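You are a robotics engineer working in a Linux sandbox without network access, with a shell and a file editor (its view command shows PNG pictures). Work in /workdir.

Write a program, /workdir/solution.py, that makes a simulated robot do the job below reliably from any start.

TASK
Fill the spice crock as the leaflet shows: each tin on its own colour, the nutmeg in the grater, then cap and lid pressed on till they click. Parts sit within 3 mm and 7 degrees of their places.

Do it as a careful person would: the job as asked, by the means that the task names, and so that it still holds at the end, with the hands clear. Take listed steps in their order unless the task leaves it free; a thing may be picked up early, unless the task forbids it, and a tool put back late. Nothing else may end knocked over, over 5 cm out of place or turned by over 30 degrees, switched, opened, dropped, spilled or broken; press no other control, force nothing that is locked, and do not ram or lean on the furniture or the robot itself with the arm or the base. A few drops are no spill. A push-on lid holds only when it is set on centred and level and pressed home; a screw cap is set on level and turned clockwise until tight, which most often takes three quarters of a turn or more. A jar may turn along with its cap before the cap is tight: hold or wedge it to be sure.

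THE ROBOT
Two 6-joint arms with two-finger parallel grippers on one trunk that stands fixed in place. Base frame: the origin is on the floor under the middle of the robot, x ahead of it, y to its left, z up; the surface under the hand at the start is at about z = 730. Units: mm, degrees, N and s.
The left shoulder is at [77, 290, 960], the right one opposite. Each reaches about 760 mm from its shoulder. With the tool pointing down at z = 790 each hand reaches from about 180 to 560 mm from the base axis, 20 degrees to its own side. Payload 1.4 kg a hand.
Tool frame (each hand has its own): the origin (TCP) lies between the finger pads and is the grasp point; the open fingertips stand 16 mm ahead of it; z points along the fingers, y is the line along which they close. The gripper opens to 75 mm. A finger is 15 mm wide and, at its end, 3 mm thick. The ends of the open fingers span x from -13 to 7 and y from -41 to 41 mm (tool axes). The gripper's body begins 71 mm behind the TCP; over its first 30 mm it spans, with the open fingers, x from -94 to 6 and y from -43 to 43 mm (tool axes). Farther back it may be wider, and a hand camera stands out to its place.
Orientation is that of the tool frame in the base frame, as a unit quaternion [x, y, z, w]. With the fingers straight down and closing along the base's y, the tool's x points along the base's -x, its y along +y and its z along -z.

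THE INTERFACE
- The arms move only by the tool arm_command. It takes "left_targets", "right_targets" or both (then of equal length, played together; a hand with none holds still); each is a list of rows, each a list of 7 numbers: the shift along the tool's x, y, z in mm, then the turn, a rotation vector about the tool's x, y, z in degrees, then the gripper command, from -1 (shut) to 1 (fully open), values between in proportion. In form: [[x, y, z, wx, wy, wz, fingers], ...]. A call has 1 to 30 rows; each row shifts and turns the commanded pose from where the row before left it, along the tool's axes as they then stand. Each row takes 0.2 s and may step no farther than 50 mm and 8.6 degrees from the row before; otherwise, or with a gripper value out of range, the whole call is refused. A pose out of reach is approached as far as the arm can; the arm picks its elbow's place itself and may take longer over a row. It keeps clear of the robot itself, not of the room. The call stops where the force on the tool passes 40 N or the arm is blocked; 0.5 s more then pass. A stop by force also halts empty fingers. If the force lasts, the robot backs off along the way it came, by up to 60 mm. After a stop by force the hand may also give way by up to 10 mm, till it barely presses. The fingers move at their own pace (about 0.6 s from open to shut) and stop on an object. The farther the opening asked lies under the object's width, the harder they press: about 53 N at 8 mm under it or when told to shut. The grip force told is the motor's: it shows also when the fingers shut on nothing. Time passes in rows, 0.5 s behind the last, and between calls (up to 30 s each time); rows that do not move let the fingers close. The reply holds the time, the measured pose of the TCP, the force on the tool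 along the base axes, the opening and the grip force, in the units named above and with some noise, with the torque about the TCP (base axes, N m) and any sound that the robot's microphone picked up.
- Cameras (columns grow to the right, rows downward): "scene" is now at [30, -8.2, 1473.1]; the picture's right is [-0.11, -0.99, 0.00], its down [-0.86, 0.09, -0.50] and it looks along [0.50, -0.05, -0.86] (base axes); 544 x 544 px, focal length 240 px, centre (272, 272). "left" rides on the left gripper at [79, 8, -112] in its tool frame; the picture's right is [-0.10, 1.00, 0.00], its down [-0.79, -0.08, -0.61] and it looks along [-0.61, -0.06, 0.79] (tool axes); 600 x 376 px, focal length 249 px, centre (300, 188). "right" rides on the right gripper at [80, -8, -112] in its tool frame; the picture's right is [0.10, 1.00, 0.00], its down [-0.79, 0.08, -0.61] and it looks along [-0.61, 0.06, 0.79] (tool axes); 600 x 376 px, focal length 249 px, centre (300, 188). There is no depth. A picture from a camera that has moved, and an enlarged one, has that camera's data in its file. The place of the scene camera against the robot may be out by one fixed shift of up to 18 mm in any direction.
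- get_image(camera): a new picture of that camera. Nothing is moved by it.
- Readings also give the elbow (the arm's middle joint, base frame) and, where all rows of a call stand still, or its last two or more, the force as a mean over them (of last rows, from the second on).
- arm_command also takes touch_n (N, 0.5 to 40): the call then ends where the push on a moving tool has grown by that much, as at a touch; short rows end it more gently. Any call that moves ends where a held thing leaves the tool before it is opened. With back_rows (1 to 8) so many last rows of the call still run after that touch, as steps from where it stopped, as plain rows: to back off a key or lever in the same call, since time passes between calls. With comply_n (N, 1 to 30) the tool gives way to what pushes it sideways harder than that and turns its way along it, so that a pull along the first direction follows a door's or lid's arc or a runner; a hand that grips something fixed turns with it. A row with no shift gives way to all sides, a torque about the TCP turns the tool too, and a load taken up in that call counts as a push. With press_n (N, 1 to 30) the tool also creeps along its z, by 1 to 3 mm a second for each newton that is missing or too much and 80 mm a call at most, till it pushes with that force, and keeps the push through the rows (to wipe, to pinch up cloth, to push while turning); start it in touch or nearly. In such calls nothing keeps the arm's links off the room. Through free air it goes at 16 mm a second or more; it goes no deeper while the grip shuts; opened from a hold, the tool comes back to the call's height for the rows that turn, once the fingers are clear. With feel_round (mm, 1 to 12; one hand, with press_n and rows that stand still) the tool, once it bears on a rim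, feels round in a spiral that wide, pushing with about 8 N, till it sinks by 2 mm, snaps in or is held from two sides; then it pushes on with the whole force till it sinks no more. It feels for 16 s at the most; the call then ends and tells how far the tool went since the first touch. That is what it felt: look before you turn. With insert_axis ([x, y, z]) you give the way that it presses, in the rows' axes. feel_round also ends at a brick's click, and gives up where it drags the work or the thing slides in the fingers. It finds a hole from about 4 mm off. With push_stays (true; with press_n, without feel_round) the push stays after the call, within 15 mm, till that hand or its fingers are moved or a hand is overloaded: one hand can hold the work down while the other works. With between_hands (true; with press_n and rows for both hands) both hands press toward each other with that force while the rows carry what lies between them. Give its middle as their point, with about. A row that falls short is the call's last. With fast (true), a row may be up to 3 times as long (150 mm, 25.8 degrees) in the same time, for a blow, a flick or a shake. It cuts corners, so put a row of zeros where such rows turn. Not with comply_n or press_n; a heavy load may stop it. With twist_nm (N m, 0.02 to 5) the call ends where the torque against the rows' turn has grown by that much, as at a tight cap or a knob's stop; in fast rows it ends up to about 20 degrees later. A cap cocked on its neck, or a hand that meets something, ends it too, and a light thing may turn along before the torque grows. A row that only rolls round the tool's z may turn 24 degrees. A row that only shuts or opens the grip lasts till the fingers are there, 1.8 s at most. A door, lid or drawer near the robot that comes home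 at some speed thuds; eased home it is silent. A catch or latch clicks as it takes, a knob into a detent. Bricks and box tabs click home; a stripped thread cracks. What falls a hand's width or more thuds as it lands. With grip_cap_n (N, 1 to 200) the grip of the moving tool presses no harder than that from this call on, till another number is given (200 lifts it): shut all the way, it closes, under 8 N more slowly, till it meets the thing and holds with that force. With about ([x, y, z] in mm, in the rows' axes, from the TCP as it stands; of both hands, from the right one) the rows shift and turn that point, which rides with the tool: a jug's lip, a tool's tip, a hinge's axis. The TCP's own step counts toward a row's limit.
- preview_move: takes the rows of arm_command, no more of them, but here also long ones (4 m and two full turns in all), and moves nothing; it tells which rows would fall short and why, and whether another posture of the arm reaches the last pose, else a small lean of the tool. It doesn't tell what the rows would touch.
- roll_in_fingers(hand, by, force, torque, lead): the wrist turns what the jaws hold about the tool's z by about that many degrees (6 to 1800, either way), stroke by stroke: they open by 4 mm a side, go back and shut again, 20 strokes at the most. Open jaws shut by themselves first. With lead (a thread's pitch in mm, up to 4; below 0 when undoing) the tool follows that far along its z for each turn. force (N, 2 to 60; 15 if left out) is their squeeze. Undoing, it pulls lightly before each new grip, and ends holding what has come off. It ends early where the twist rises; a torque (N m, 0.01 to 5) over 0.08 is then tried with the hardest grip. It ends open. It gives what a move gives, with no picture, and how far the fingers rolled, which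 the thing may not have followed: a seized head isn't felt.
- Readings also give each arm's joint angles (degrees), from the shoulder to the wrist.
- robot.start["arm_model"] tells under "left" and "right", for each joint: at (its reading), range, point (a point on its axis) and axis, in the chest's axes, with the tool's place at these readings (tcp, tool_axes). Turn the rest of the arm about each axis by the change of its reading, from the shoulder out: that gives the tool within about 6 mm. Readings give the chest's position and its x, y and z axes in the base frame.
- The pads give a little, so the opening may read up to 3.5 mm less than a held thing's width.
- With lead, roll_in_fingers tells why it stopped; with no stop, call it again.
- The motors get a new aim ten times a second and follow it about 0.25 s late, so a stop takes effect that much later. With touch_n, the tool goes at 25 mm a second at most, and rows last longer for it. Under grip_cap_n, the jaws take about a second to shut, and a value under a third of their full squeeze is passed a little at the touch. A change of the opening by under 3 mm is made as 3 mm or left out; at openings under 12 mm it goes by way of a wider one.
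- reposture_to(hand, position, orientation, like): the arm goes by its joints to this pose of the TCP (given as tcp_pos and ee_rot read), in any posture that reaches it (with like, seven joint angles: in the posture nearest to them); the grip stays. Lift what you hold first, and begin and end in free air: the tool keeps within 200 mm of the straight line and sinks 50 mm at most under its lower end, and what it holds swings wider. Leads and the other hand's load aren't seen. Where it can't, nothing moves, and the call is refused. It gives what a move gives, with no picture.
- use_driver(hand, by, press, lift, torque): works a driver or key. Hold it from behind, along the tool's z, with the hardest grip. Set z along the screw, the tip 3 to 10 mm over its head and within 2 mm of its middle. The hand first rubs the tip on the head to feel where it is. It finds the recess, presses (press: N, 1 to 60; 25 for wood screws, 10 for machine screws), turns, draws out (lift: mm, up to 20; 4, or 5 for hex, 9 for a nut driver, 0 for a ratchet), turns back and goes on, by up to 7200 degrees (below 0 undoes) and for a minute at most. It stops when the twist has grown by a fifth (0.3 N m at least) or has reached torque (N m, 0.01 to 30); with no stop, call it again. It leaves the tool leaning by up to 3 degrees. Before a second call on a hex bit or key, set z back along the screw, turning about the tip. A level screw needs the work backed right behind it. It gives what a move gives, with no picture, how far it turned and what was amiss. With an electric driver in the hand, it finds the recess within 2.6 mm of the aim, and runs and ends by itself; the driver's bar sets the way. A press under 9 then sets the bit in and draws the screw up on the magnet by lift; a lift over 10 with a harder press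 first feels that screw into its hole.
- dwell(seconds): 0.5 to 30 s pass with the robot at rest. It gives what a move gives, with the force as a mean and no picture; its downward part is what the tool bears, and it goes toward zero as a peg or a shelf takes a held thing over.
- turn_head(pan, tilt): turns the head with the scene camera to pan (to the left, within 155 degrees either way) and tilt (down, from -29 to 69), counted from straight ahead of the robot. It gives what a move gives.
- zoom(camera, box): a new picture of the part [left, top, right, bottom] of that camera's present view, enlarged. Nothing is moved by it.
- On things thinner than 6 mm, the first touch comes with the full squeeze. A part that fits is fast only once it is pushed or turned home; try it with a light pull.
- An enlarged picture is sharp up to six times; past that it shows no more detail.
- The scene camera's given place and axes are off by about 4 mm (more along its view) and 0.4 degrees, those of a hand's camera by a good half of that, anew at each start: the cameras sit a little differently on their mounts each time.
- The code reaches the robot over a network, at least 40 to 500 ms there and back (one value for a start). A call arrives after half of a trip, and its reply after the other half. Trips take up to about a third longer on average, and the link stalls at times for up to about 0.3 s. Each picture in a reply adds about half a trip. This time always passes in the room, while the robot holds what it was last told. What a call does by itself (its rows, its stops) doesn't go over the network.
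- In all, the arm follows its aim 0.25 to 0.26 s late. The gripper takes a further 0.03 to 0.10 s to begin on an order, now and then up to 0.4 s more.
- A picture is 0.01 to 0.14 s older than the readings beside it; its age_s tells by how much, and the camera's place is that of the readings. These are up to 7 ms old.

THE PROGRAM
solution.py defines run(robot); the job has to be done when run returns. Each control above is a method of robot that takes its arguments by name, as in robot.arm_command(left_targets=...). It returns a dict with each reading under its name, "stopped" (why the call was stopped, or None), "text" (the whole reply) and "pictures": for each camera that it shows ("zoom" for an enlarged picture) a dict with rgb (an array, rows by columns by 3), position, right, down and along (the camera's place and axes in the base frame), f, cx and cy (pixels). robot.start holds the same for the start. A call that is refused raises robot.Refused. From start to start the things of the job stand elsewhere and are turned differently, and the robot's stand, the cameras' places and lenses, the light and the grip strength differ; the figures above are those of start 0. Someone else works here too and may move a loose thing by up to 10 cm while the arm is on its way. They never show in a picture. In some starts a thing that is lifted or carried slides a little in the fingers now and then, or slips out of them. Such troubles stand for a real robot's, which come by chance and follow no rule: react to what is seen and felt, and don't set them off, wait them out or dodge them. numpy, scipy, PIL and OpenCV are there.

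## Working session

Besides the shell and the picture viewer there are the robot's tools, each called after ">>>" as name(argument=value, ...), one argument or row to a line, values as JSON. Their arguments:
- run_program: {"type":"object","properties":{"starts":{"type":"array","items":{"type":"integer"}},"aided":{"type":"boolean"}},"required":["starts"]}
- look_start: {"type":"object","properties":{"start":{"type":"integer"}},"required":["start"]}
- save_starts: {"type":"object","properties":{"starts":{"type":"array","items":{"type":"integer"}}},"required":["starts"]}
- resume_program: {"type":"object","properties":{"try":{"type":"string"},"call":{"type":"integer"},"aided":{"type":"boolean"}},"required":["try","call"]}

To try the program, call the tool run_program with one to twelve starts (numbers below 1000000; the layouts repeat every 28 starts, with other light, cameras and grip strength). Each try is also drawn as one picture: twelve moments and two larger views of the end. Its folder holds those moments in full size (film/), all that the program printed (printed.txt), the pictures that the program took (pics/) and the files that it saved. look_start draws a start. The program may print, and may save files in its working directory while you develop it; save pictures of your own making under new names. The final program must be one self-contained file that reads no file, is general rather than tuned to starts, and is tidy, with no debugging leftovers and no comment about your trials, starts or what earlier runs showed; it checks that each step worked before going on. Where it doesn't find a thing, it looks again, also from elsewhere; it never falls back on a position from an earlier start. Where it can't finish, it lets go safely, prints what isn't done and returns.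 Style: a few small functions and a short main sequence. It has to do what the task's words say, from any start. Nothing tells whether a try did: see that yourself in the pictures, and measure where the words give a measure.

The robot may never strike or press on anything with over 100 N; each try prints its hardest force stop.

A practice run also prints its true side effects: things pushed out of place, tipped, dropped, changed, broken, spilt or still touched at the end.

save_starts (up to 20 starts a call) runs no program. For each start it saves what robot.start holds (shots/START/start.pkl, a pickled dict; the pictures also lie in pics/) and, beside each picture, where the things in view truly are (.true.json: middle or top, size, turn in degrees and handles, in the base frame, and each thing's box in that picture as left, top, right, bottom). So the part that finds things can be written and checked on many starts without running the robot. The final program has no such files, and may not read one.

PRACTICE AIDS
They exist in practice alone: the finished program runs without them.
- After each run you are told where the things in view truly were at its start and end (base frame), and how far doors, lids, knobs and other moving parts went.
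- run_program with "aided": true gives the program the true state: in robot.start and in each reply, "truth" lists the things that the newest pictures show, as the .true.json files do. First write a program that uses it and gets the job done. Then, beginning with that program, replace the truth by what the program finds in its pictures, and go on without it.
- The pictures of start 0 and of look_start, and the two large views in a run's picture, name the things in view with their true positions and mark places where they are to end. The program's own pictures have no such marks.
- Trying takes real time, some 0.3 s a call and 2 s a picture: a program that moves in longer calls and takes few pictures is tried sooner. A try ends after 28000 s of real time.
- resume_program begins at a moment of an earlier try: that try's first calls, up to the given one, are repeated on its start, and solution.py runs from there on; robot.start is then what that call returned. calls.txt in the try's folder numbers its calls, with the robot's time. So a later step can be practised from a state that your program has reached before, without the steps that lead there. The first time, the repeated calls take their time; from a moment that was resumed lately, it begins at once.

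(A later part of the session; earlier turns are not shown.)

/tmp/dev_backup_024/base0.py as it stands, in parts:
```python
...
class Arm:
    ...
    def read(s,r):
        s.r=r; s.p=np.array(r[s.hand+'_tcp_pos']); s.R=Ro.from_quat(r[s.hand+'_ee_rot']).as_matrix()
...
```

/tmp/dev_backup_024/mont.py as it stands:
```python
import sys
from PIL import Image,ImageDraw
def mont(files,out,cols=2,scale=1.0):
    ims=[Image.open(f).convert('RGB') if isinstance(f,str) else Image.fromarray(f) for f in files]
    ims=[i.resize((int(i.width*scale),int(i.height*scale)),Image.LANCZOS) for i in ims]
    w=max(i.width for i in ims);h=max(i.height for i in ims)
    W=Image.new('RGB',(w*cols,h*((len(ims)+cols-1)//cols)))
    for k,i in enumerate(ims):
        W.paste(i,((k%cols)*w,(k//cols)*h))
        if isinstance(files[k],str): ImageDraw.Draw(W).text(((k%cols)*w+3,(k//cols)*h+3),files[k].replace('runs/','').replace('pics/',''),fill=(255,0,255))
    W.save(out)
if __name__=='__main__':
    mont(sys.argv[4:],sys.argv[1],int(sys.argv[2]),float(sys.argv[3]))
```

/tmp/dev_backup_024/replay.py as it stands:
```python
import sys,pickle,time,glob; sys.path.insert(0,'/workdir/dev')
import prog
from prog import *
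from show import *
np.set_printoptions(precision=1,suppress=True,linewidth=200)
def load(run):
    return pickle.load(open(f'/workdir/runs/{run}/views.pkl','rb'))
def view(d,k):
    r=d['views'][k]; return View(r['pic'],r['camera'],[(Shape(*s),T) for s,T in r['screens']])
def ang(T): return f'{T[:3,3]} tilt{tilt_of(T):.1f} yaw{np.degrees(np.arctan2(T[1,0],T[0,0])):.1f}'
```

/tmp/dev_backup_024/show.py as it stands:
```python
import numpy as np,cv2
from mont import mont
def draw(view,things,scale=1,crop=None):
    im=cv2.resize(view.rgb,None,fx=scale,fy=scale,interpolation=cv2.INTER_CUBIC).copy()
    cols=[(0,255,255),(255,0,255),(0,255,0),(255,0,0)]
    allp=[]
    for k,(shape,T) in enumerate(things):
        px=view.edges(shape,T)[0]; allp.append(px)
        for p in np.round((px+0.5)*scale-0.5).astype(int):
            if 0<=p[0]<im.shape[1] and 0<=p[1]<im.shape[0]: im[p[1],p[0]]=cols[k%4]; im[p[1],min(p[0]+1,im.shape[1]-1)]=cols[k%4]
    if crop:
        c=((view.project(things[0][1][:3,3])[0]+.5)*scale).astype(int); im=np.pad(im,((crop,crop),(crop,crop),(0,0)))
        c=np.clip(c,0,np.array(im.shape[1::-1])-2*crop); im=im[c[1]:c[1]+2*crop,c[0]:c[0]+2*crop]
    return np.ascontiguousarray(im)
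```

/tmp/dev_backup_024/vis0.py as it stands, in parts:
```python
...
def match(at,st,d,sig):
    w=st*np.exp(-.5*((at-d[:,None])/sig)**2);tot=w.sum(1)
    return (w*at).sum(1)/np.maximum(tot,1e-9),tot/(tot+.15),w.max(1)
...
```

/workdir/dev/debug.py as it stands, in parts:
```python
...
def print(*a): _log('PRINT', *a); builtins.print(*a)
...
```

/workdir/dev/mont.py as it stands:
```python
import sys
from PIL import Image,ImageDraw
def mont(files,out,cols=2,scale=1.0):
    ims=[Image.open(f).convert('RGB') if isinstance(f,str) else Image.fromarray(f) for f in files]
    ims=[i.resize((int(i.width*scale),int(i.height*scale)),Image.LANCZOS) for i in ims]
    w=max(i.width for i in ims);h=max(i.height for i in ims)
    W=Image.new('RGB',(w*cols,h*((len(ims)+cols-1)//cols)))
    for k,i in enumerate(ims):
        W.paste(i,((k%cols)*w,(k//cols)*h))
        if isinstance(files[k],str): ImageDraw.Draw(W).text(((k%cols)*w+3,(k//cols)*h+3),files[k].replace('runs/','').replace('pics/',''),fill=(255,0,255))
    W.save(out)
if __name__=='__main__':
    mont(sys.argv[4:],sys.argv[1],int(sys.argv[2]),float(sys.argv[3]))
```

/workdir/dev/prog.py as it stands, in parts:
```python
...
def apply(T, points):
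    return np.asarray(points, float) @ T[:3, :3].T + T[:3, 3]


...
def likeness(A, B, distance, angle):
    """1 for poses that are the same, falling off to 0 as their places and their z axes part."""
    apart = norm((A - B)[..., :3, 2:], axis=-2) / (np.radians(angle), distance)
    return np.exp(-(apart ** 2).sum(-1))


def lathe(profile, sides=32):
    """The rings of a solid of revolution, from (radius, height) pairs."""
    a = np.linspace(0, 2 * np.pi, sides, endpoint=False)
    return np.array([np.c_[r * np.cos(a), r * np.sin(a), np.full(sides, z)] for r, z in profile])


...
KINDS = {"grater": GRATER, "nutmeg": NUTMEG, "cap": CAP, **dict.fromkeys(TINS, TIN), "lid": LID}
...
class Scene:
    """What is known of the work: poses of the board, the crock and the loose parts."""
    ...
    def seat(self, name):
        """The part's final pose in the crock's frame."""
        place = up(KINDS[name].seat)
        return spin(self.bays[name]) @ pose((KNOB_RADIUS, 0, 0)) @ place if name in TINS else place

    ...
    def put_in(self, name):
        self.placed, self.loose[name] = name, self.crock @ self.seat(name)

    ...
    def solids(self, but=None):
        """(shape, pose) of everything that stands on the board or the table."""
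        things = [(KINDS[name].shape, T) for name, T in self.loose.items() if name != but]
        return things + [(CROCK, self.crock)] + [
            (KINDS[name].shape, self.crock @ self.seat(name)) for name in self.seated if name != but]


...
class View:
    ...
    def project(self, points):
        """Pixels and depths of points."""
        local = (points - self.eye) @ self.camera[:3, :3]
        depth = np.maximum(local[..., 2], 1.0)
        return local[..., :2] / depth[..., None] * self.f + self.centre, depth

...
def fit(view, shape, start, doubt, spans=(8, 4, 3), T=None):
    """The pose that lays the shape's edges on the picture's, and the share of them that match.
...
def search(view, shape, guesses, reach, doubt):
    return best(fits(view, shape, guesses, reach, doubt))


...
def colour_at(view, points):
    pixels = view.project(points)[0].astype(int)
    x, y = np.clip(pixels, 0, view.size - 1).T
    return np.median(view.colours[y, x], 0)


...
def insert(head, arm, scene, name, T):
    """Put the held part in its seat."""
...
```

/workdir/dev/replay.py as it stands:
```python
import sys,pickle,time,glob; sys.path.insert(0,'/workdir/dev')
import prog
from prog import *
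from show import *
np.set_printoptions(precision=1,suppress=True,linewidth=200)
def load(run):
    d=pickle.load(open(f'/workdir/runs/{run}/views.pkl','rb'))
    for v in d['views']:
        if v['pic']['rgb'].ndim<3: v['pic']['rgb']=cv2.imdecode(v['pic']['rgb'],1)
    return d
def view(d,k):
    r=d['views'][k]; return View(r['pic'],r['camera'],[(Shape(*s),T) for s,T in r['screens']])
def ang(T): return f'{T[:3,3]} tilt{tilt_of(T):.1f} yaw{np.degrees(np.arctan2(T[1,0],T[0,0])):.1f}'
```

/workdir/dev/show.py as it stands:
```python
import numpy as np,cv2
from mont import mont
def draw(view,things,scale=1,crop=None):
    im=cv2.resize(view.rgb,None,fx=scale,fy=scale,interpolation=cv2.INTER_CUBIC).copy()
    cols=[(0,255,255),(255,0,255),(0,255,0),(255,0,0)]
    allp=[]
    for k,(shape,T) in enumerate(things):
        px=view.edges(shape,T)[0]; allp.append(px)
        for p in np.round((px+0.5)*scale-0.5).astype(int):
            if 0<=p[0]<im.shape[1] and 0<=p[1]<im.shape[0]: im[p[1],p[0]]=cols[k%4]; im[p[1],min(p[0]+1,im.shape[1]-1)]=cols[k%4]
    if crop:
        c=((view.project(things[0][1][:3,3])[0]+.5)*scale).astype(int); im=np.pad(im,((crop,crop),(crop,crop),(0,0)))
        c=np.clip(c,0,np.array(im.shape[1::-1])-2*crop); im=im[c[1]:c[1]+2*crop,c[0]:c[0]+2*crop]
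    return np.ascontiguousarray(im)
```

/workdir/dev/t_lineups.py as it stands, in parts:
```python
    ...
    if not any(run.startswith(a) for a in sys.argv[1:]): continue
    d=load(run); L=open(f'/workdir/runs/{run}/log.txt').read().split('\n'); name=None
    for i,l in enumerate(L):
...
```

```bash
cd /workdir; f(){ grep -v " crock 0\|PRINT\|CMD\|set_fingers\|press ->\|bend ->" | cut -c1-130 | sed 's/  */ /g'; }; echo "--- 122 grater"; awk '/DROP grater/{f=1} /Skipped|plan -> nutmeg/{f=0} f' runs/025_start122/log.txt | f | head -48; echo "--- 119 grater"; awk '/DROP grater/{f=1} /Skipped|plan -> cap/{f=0} f' runs/025_start119/log.txt | f | head -40
```

```text
--- 122 grater
 DROP grater at 1.00 [476.4 -12.7 797.9] 53 high crock [477.2 -12.7 745.1]
 TROUBLE DROP
[93 #36] let_go left grater
v19 grater 0.15 [473.9 -16.6 751.6] tilt1.6 yaw0.0 moved [-3.3 -3.8 -0.1 -1.4 -0.4 -0.5]
stays_in -> grater False true [-1. -5.] z782.0 t19
survey -> v20 grater 0.28 [138.3 333.5 915.3] tilt87.8 yaw86.8
plan -> grater true [-1. -5.] z782.0 t19 seen tilt87.8 yaw86.8 left lean 115 pick q[ 27 142 132 4 23 -63] s208 put [311.9 386.4
[102 #45] pick left grater
 v24 grater 0.25 [138.7 328.5 900.2] tilt93.9 yaw-91.5 moved [ 0.4 -5. -15.1 -6.1 0.2 -0.2]
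 TROUBLE the grater is not where it was
v26 grater 0.15 [474. -16.1 751.6] tilt0.9 yaw-0.0 moved [-3.1 -3.3 -0.1 -0.6 -0.5 -0.5]
stays_in -> grater False true [-1. -5.] z782.0 t19
survey -> v27 grater 0.33 [138. 373.4 917. ] tilt92.2 yaw86.4
plan -> grater true [-1. -5.] z782.0 t19 seen tilt92.2 yaw86.4 left lean -90 pick q[ 69 132 131 4 -11 -24] s215 put [445.2 414.6
[148 #54] pick left grater
 TROUBLE the left arm falls short
v32 grater 0.16 [473.8 -16.3 751.6] tilt0.9 yaw0.5 moved [-3.4 -3.6 -0.1 -0.7 -0.2 -0. ]
stays_in -> grater False true [-1. -5.] z782.0 t19
survey -> v33 grater 0.29
plan -> grater true [-1. -5.] z782.0 t19 seen tilt90.9 yaw80.0 left lean -90 pick q[ 70 131 131 4 -12 -22] s216 put [319.9 327.9
[195 #62] pick left grater
 v37 grater 0.20 [138.4 385.9 892.5] tilt90.0 yaw-3.6 moved [ 0.2 11.9 -23.6 -0.9 -0.2 1.2]
 TROUBLE the grater is not where it was
v39 grater 0.14 [474.8 -16.4 751.7] tilt1.9 yaw1.1 moved [-2.4 -3.7 -0. -0.8 -1.4 0.6]
stays_in -> grater False true [-1. -5.] z782.0 t19
survey -> v40 grater 0.26 [ 443.7 -182.1 789.3] tilt30.4 yaw-5.2
plan -> grater true [-1. -5.] z782.0 t19 seen tilt30.4 yaw-5.2 right lean 32 pick q[ 24 45 63 19 -1 -34] s440 put [477.2 -12.7
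[242 #71] pick right grater
 v44 grater 0.13 [ 444.9 -195.1 756.6] tilt33.4 yaw-2.9 moved [ 1.2 -13. -32.7 -2.8 1. 3. ]
 TROUBLE the grater is not where it was
v46 grater 0.15 [473.4 -16.3 751.6] tilt1.4 yaw-0.0 moved [-3.8 -3.5 -0.1 -1.4 -0. -0.6]
stays_in -> grater False true [-1. -5.] z782.0 t19
survey -> v47 grater 0.27 [ 302.1 -238. 783.7] tilt92.3 yaw-77.7
plan -> grater true [-1. -5.] z782.0 t19 seen tilt92.3 yaw-77.7 right lean 44 pick q[ 54 40 96 19 -37 -42] s344 put [477.2 -12.
[290 #80] pick right grater
 v51 grater 0.27 [ 314.8 -235.1 767.6] tilt93.1 yaw-76.8 moved [ 12.7 3. -16.1 -0.7 -0.2 0.8]
 TROUBLE the grater is not where it was
v53 grater 0.14 [474.2 -16.2 751.6] tilt1.1 yaw-0.1 moved [-3. -3.5 -0.1 -0.2 -0.8 -0.6]
stays_in -> grater False true [-1. -5.] z782.0 t19
survey -> v54 grater 0.34 [593.9 71.5 758.6] tilt89.4 yaw-45.2
TROUBLE no grasp takes the grater to its seat
v59 grater 0.12 [473.3 -16.2 751.6] tilt1.2 yaw0.6 moved [-3.9 -3.4 -0.1 -1.1 0.5 0.1]
stays_in -> grater False true [-1. -5.] z782.0 t19
survey -> v60 grater 0.27 [463.1 153.1 796.2] tilt92.3 yaw98.4
plan -> grater true [-1. -5.] z782.0 t19 seen tilt92.3 yaw98.4 right lean -42 pick q[ 38 28 47 48 40 -49] s474 put [ 318.3 -43
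[346 #97] pick right grater
 v64 grater 0.11 [480.6 184.5 810.1] tilt89.9 yaw-13.9 moved [17.5 31.3 13.9 -2.4 -0.8 4.1]
 TROUBLE the grater is not where it was
--- 119 grater
 DROP grater at 0.85 [435.5 103.9 798.7] 54 high crock [472. 32.8 744.5]
 TROUBLE DROP
[105 #36] let_go left grater
survey -> v20 grater 0.32 [421.2 90.4 775.7] tilt80.3 yaw-56.5
plan -> grater true [-35. 41.] z770.0 t77 seen tilt80.3 yaw-56.5 right lean 44 pick q[27 18 37 18 40 87] s489 put [472. 32.8 75
[115 #45] pick right grater
 v24 grater 0.54 [426.7 88.8 775.6] tilt77.8 yaw-47.0 moved [ 5.5 -1.6 -0.1 -1.1 -3. 0.9]
 v25 grater 0.49 [425.8 92.1 773.4] tilt78.0 yaw-42.1 moved [-0.9 3.4 -2.2 0.7 -0.6 0.6]
 reach -> off [-0.2 -0.8 3.7 -0.3 0.8 -0.6]
 MOVED crock [473.0, 40.0, 759.0] [472.0, 57.0, 759.0] 0
 MOVED nutmeg [582.0, 452.0, 752.0] [728.0, 452.0, 740.0] 124
 TROUBLE the grater is not in the fingers
[176 #55] let_go right grater
 MOVED nutmeg [728.0, 452.0, 740.0] [734.0, 452.0, 740.0] 159
survey -> v28 grater 0.31 [ 629.2 -103.1 748.3] tilt90.4 yaw-93.7 | nutmeg 0.16 [ 357.6 -287.3 732.4] tilt0.0 yaw0.0
TROUBLE no grasp takes the grater to its seat
survey -> v35 grater 0.27 [398.6 102. 792.6] tilt90.7 yaw115.9 | nutmeg 0.17 [ 361. -242.7 733.4] tilt0.0 yaw0.0
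plan -> grater true [-48. 38.] z765.0 t90 seen tilt90.7 yaw115.9 right lean 48 pick q[28 23 48 26 46 90] s472 put [470.6 50.1 75
[186 #72] pick right grater
 v40 grater 0.62 [412.1 104.4 774.6] tilt90.2 yaw-176.7 moved [ 13.5 2.4 -18. -0.7 0.1 -0.7]
 v41 grater 0.54 [414.2 107.1 775.1] tilt90.4 yaw38.2 moved [ 2.1 2.7 0.5 1.8 -2.6 -0.1]
 MOVED crock [472.0, 57.0, 759.0] [471.0, 64.0, 759.0] 0
 MOVED crock [471.0, 64.0, 759.0] [470.0, 71.0, 759.0] 0
 TROUBLE the right arm falls short
survey -> v44 grater 0.29 [399. 116.5 792.6] tilt92.1 yaw109.9 | nutmeg 0.17 [491.9 133.9 769.5] tilt0.0 yaw-0.2
plan -> grater true [-46. 39.] z765.0 t90 seen tilt92.1 yaw109.9 left lean 115 pick q[-27 59 95 55 -15 32] s349 put [430.5 43
[302 #88] pick left grater
 v49 grater 0.50 [414.1 121. 770.5] tilt88.7 yaw-22.0 moved [ 15.2 4.5 -22.1 -2.6 -2.3 -2.5]
 v50 grater 0.56 [414.6 121.8 768.4] tilt88.5 yaw-23.0 moved [ 0.5 0.9 -2.2 -0.1 -0.2 0. ]
 reach -> off [-1.7 -0.5 1.7 -0.5 0.6 -0.1]
 MOVED crock [471.0, 70.0, 759.0] [467.0, 65.0, 764.0] 3
 v51 grater 0.19 [420.3 107.5 785.4] tilt88.5 yaw-8.6 moved [ 1.3 -6.4 5.9 -2.2 -0.6 1.4]
 v51 grater 0.19 [420.3 107.5 785.4] tilt88.5 yaw-8.6 moved [ 1.3 -6.4 5.9 -2.2 -0.6 1.4]
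 v51 grater 0.24 [415.8 114.1 781. ] tilt74.3 yaw-56.7 moved [-4.1 1.3 9. -1.7 0.3 1. ]
 v51 grater 0.22 [419.3 108.7 784.2] tilt106.2 yaw113.3 moved [ 0.2 -4.5 -3. -0.4 1.6 -0.6]
 v51 grater 0.20 [422.6 99.7 770.6] tilt61.3 yaw-62.1 moved [ 1. -10.4 5.6 -0.3 1.7 -0.9]
 v51 grater 0.23 [422.9 104.3 790.2] tilt114.5 yaw111.7 moved [ 2.8 -6.6 -4.2 -7.2 1. -7.9]
 TROUBLE the grater has moved in the fingers
[370 #99] let_go left grater
 [370 #99] set_down left grater
```

```bash
cd /workdir; awk '/DROP cap/{f=1} f' runs/025_start125/log.txt | grep "cap 0" | head -5 | cut -c1-120; awk '/DROP cap/{f=1} f' runs/025_start122/log.txt | grep "cap 0" | head -4| cut -c1-120; awk '/DROP turmeric/{f=1} f' runs/025_start110/log.txt | grep "survey\|tin 0" | head -4| cut -c1-120;  awk '/DROP bay/{f=1} f' runs/025_start119/log.txt | grep "survey\|tin 0" | head -4| cut -c1-120
```

```text
survey -> v62 cap 0.42 [594.9 229.3 754.3] tilt0.8 yaw0.1
  v66 cap 0.54 [603.7 237.3 753. ] tilt3.2 yaw-3.0 moved [ 8.7  8.  -1.4 -2.5  0.7 -3. ]
  v67 cap 0.45 [603.2 238.4 753.5] tilt2.9 yaw-1.7 moved [-0.5  1.1  0.5  0.7  0.4  1.2]
  v68 cap 0.46 [603.1 239.6 778.6] tilt2.9 yaw-4.2 moved [ 0.5 -0.2 -0.8 -0.2 -0.1 -2.6]
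  v69 cap 0.56 [493.3 -88.7 827.4] tilt0.5 yaw-36.4 moved [-1.3  0.4  1.   0.1 -0.3 -1.7]
survey -> v114 cap 0.50 [427.   28.2 770.5] tilt0.5 yaw0.8 | grater 0.26 [594.2  42.9 758.7] tilt90.1 yaw-6.3
  v118 cap 0.69 [431.3  24.1 753.6] tilt2.8 yaw-1.5 moved [  4.3  -4.1 -16.9  -2.2   2.   -2.3]
  v119 cap 0.62 [426.7  30.6 755.5] tilt5.7 yaw-4.5 moved [-4.7  6.4  1.8 -1.7  2.4 -2.9]
survey -> v122 cap 0.39 [395.7  23.3 776.7] tilt0.7 yaw0.4 | grater 0.23 [135.7 354.1 900.1] tilt0.9 yaw1.3
survey -> v94 turmeric 0.22 [ 404.7 -138.4  789.6] tilt89.9 yaw-48.2
survey -> v100 turmeric 0.26
  v104 tin 0.18 [ 420.3 -132.6  803.1] tilt88.5 yaw-47.9 moved [16.1  5.7 13.2  5.2  3.4  0.1]
survey -> v107 turmeric 0.22 [ 414.2 -127.5  793.8] tilt151.5 yaw-31.8
survey -> v270 bay 0.39 [515.4  45.6 794.4] tilt89.6 yaw3.3 | nutmeg 0.13 [354.9 390.1 732.4] tilt0.0 yaw-0.0
  v275 tin 0.27 [517.9  43.6 790.2] tilt89.7 yaw9.3 moved [ 2.5 -2.  -4.2 -2.7 23.4  5.9]
survey -> v278 bay 0.33 [499.7  44.1 816. ] tilt89.6 yaw3.3 | nutmeg 0.14 [414.7  61.3 785. ] tilt0.0 yaw0.4
  v283 tin 0.20 [514.6  60.6 800.1] tilt89.1 yaw5.1 moved [ 14.8  16.5 -15.9   0.4   0.9   1.9]
```

```bash
cd /workdir; python3 dev/mont.py /tmp/g.png 3 0.8 runs/025_start125/fits/v066.jpg runs/025_start125/fits/v067.jpg runs/025_start122/fits/v118.jpg runs/025_start110/fits/v104.jpg runs/025_start119/fits/v275.jpg runs/025_start114/fits/v114.jpg
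```

```text
(no output)
```

View /tmp/g.png

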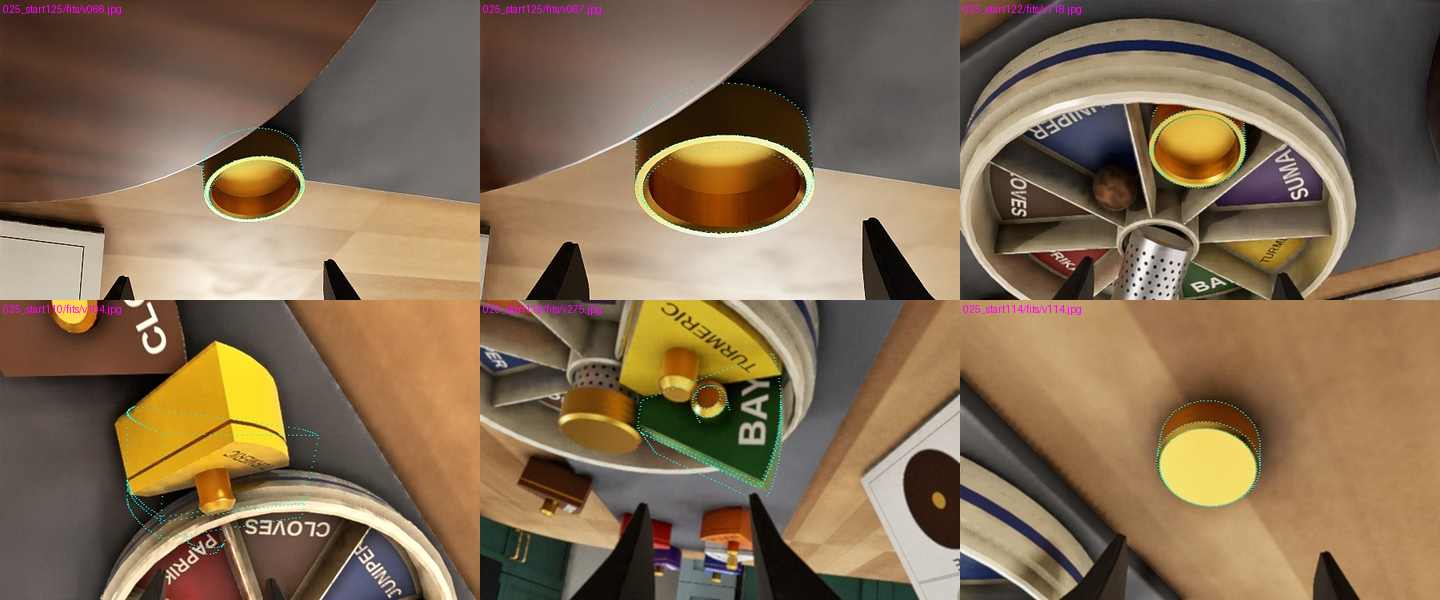

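```bash
cd /workdir/dev; cat > /tmp/stat.py <<'E'
import sys,re; sys.path.insert(0,'/workdir/dev')
from replay import *
from multiprocessing import Pool
def one(run):
    d=load(run); L=open(f'/workdir/runs/{run}/log.txt').read().split('\n'); out=[]; caps=[]; inpick=False
    for i,l in enumerate(L):
        if '] pick' in l: inpick=True
        if 'reach ->' in l or 'TROUBLE' in l: inpick=False
        m=re.match(r'\s*v(\d+) cap ([\d.]+)',l)
        if m and inpick and float(m[2])>.38:
            k=int(m[1]); v=view(d,k); T=d['views'][k]['fits'][-1][1]
            pts=apply(T,lathe([(r,14.1) for r in range(3,16,2)]).reshape(-1,3)); x,y=np.clip(v.project(pts)[0].astype(int),0,v.size-1).T
            c=v.colours[y,x].mean(1); rim=colour_at(v,apply(T,lathe([(17,14.1)])[0])).mean()
            caps.append((run,k,d['views'][k]['truth'].get('cap',{}).get('tilt',d['truth'].get('cap',{}).get('tilt')),round(float(c.std()),2),round(float(rim-np.percentile(c,20)),2)))
        m=re.match(r'stays_in -> (\w+) (\w+) (.*)',l)
        if m and m[1]!='nutmeg':
            k=int(re.match(r'v(\d+)',L[i-1])[1]); r=d['views'][k]; name=m[1]
            crock=[f for f in r['fits'] if f[0]=='crock'][-1][1]
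            ks=[j for j in range(k) if 'scene' in d['views'][j]]; b,c,bays,loose,seated=d['views'][ks[-1]]['scene']
            sc=Scene(b,crock,bays,dict(loose),list(r['seated'])); sc.put_in(name); v=view(d,k); seat=crock@sc.seat(name); v.screens=sc.solids(but=name)
            S=KINDS[name].shape; seen,s=fit(v,S,seat,(5,1,3,6)); s0=fit(v,S,seat,(1,1,1,1),(3,))[1]
            t=re.search(r't(\d+)$',m[3]); z=re.search(r'z([\d.]+)',m[3])
            out.append((run,k,name,int(t[1]) if t else -1,float(z[1]) if z else 0,round(s,2),round(s0,2),round(float(likeness(seen,seat,6,10)),2)))
    return out,caps
runs=[r.split('/')[-2] for r in sorted(glob.glob('/workdir/runs/02[245]_*/views.pkl'))]
with Pool(2) as p: R=p.map(one,runs,1)
pickle.dump(R,open('/tmp/stat.pkl','wb'))
O=[o for r in R for o in r[0]]; C=[c for r in R for c in r[1]]
good=[o for o in O if o[3] in (0,1,2)]; bad=[o for o in O if o[3]>2]
print(len(good),len(bad))
for j in (5,6,7): print(j,[(o[0][4:],o[2],o[j]) for o in sorted(good,key=lambda o:o[j])[:6]])
for o in bad: print(o)
print(len(C)); print(sorted(C,key=lambda c:-c[3])[:40])
E
OMP_NUM_THREADS=1 timeout 560 python3 /tmp/stat.py
```

```text
277 18
5 [('start61', 'grater', np.float64(0.43)), ('start114', 'grater', np.float64(0.43)), ('start82', 'grater', np.float64(0.44)), ('start114', 'mace', np.float64(0.44)), ('start115', 'grater', np.float64(0.44)), ('start100', 'grater', np.float64(0.45))]
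6 [('start93', 'turmeric', np.float64(0.24)), ('start100', 'turmeric', np.float64(0.26)), ('start90', 'turmeric', np.float64(0.26)), ('start119', 'turmeric', np.float64(0.28)), ('start63', 'turmeric', np.float64(0.3)), ('start85', 'turmeric', np.float64(0.32))]
7 [('start82', 'bay', 0.56), ('start96', 'turmeric', 0.58), ('start112', 'bay', 0.58), ('start66', 'turmeric', 0.59), ('start103', 'ginger', 0.59), ('start60', 'turmeric', 0.61)]
('022_start61', 141, 'cloves', 28, 787.0, np.float64(0.27), np.float64(0.27), 0.2)
('022_start61', 146, 'cloves', 28, 787.0, np.float64(0.27), np.float64(0.26), 0.28)
('022_start61', 152, 'cloves', 28, 787.0, np.float64(0.26), np.float64(0.25), 0.3)
('022_start61', 164, 'cloves', 28, 787.0, np.float64(0.25), np.float64(0.25), 0.34)
('025_start112', 129, 'cloves', 19, 782.0, np.float64(0.28), np.float64(0.2), 0.9)
('025_start115', 159, 'ginger', 35, 786.0, np.float64(0.36), np.float64(0.2), 0.66)
('025_start122', 19, 'grater', 19, 782.0, np.float64(0.15), np.float64(0.09), 0.48)
('025_start122', 26, 'grater', 19, 782.0, np.float64(0.15), np.float64(0.1), 0.56)
('025_start122', 32, 'grater', 19, 782.0, np.float64(0.16), np.float64(0.1), 0.5)
('025_start122', 39, 'grater', 19, 782.0, np.float64(0.14), np.float64(0.09), 0.57)
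('025_start122', 46, 'grater', 19, 782.0, np.float64(0.15), np.float64(0.1), 0.46)
('025_start122', 53, 'grater', 19, 782.0, np.float64(0.14), np.float64(0.09), 0.55)
('025_start122', 59, 'grater', 19, 782.0, np.float64(0.12), np.float64(0.1), 0.46)
('025_start122', 66, 'grater', 19, 782.0, np.float64(0.15), np.float64(0.11), 0.54)
('025_start122', 72, 'grater', 19, 782.0, np.float64(0.14), np.float64(0.1), 0.49)
('025_start122', 80, 'grater', 19, 782.0, np.float64(0.15), np.float64(0.1), 0.53)
('025_start125', 330, 'paprika', 22, 785.0, np.float64(0.24), np.float64(0.19), 0.59)
('025_start125', 351, 'cloves', 39, 790.0, np.float64(0.2), np.float64(0.21), 0.83)
100
[('025_start122', 126, 180, 0.53, 1.11), ('025_start122', 118, 180, 0.47, 1.0), ('025_start114', 77, 22, 0.45, 0.14), ('025_start125', 156, 180, 0.45, 0.94), ('025_start125', 174, 180, 0.45, 0.91), ('025_start125', 141, 180, 0.43, 0.62), ('025_start125', 157, 180, 0.43, 0.96), ('025_start125', 175, 180, 0.42, 0.95), ('025_start125', 240, 180, 0.42, 0.93), ('025_start114', 69, 22, 0.41, 0.16), ('025_start122', 127, 180, 0.41, 0.95), ('025_start125', 93, 180, 0.41, 0.55), ('025_start122', 119, 180, 0.4, 0.99), ('025_start125', 66, 180, 0.4, 0.56), ('025_start125', 218, 180, 0.4, 0.67), ('025_start125', 117, 180, 0.39, 0.54), ('025_start125', 94, 180, 0.36, 0.43), ('025_start125', 219, 180, 0.35, 0.96), ('025_start114', 85, 22, 0.34, 0.21), ('025_start125', 67, 180, 0.33, 0.34), ('025_start125', 241, 180, 0.3, 0.84), ('025_start125', 118, 180, 0.27, 0.32), ('025_start125', 142, 180, 0.27, 0.34), ('025_start125', 199, 180, 0.27, 0.05), ('025_start125', 198, 180, 0.25, 0.23), ('025_start114', 76, 22, 0.23, -0.32), ('025_start114', 84, 22, 0.22, -0.22), ('025_start114', 105, 22, 0.22, 0.26), ('025_start114', 68, 22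, 0.19, -0.32), ('025_start125', 197, 180, 0.19, 0.3), ('022_start69', 43, 0, 0.16, 0.18), ('025_start114', 52, 28, 0.15, 0.11), ('022_start60', 52, 0, 0.12, 0.12), ('024_start109', 62, 0, 0.11, 0.1), ('024_start85', 71, 0, 0.1, -0.01), ('025_start110', 69, 0, 0.1, 0.08), ('025_start114', 53, 28, 0.1, 0.08), ('025_start125', 58, 0, 0.09, -0.02), ('022_start60', 42, 27, 0.08, 0.12), ('022_start82', 72, 0, 0.08, 0.09)]
```

```bash
cd /workdir; ls; ls dev; wc -l dev/p*.py; cat dev/build.py; cat dev/ed.py
```

```text
dev
kin0.py
pics
runs
shots
solution.py
start0
tab.py
__pycache__
an3.py
an4.py
base0.py
bench.py
build.py
cal_crock.py
cal_crock2.py
cal_rest.py
cal_tin.py
collect1.py
collect2.py
collect3.py
collect4.py
crockfit.pkl
debug.py
ed.py
exp1.py
exp2.py
inject.py
kin.py
mont.py
old_p6.txt
p1_geometry.py
p2_vision.py
p3_arm.py
p4_plan.py
p5_survey.py
p6_job.py
prog.py
rep.sh
replay.py
show.py
t_dbg.py
t_fingers.py
t_lineups.py
t_plan.py
t_resurvey.py
t_survey.py
t_survey0.py
truth.py
vis0.py
   232 dev/p1_geometry.py
   180 dev/p2_vision.py
   175 dev/p3_arm.py
   138 dev/p4_plan.py
   233 dev/p5_survey.py
   272 dev/p6_job.py
  1236 dev/prog.py
  2466 total
import sys,os
d=os.path.dirname(os.path.abspath(__file__))
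def text(parts): return ''.join(open(f'{d}/{p}.py').read().rstrip('\n')+'\n\n\n' for p in parts if os.path.exists(f'{d}/{p}.py')).rstrip('\n')+'\n'
PARTS=['p1_geometry','p2_vision','p3_arm','p4_plan','p5_survey','p6_job']
open(f'{d}/prog.py','w').write(text(PARTS))
if len(sys.argv)>1 and sys.argv[1]!='lib':
    extra=[a for a in sys.argv[1:] if a!='final']
    open(f'{d}/../solution.py','w').write(text(PARTS+extra))
def sub(p,*pairs):
    p='/workdir/dev/'+p+'.py'; s=open(p).read()
    for a,b in zip(pairs[::2],pairs[1::2]):
        assert s.count(a)==1,(p,a,s.count(a)); s=s.replace(a,b)
    open(p,'w').write(s)
```

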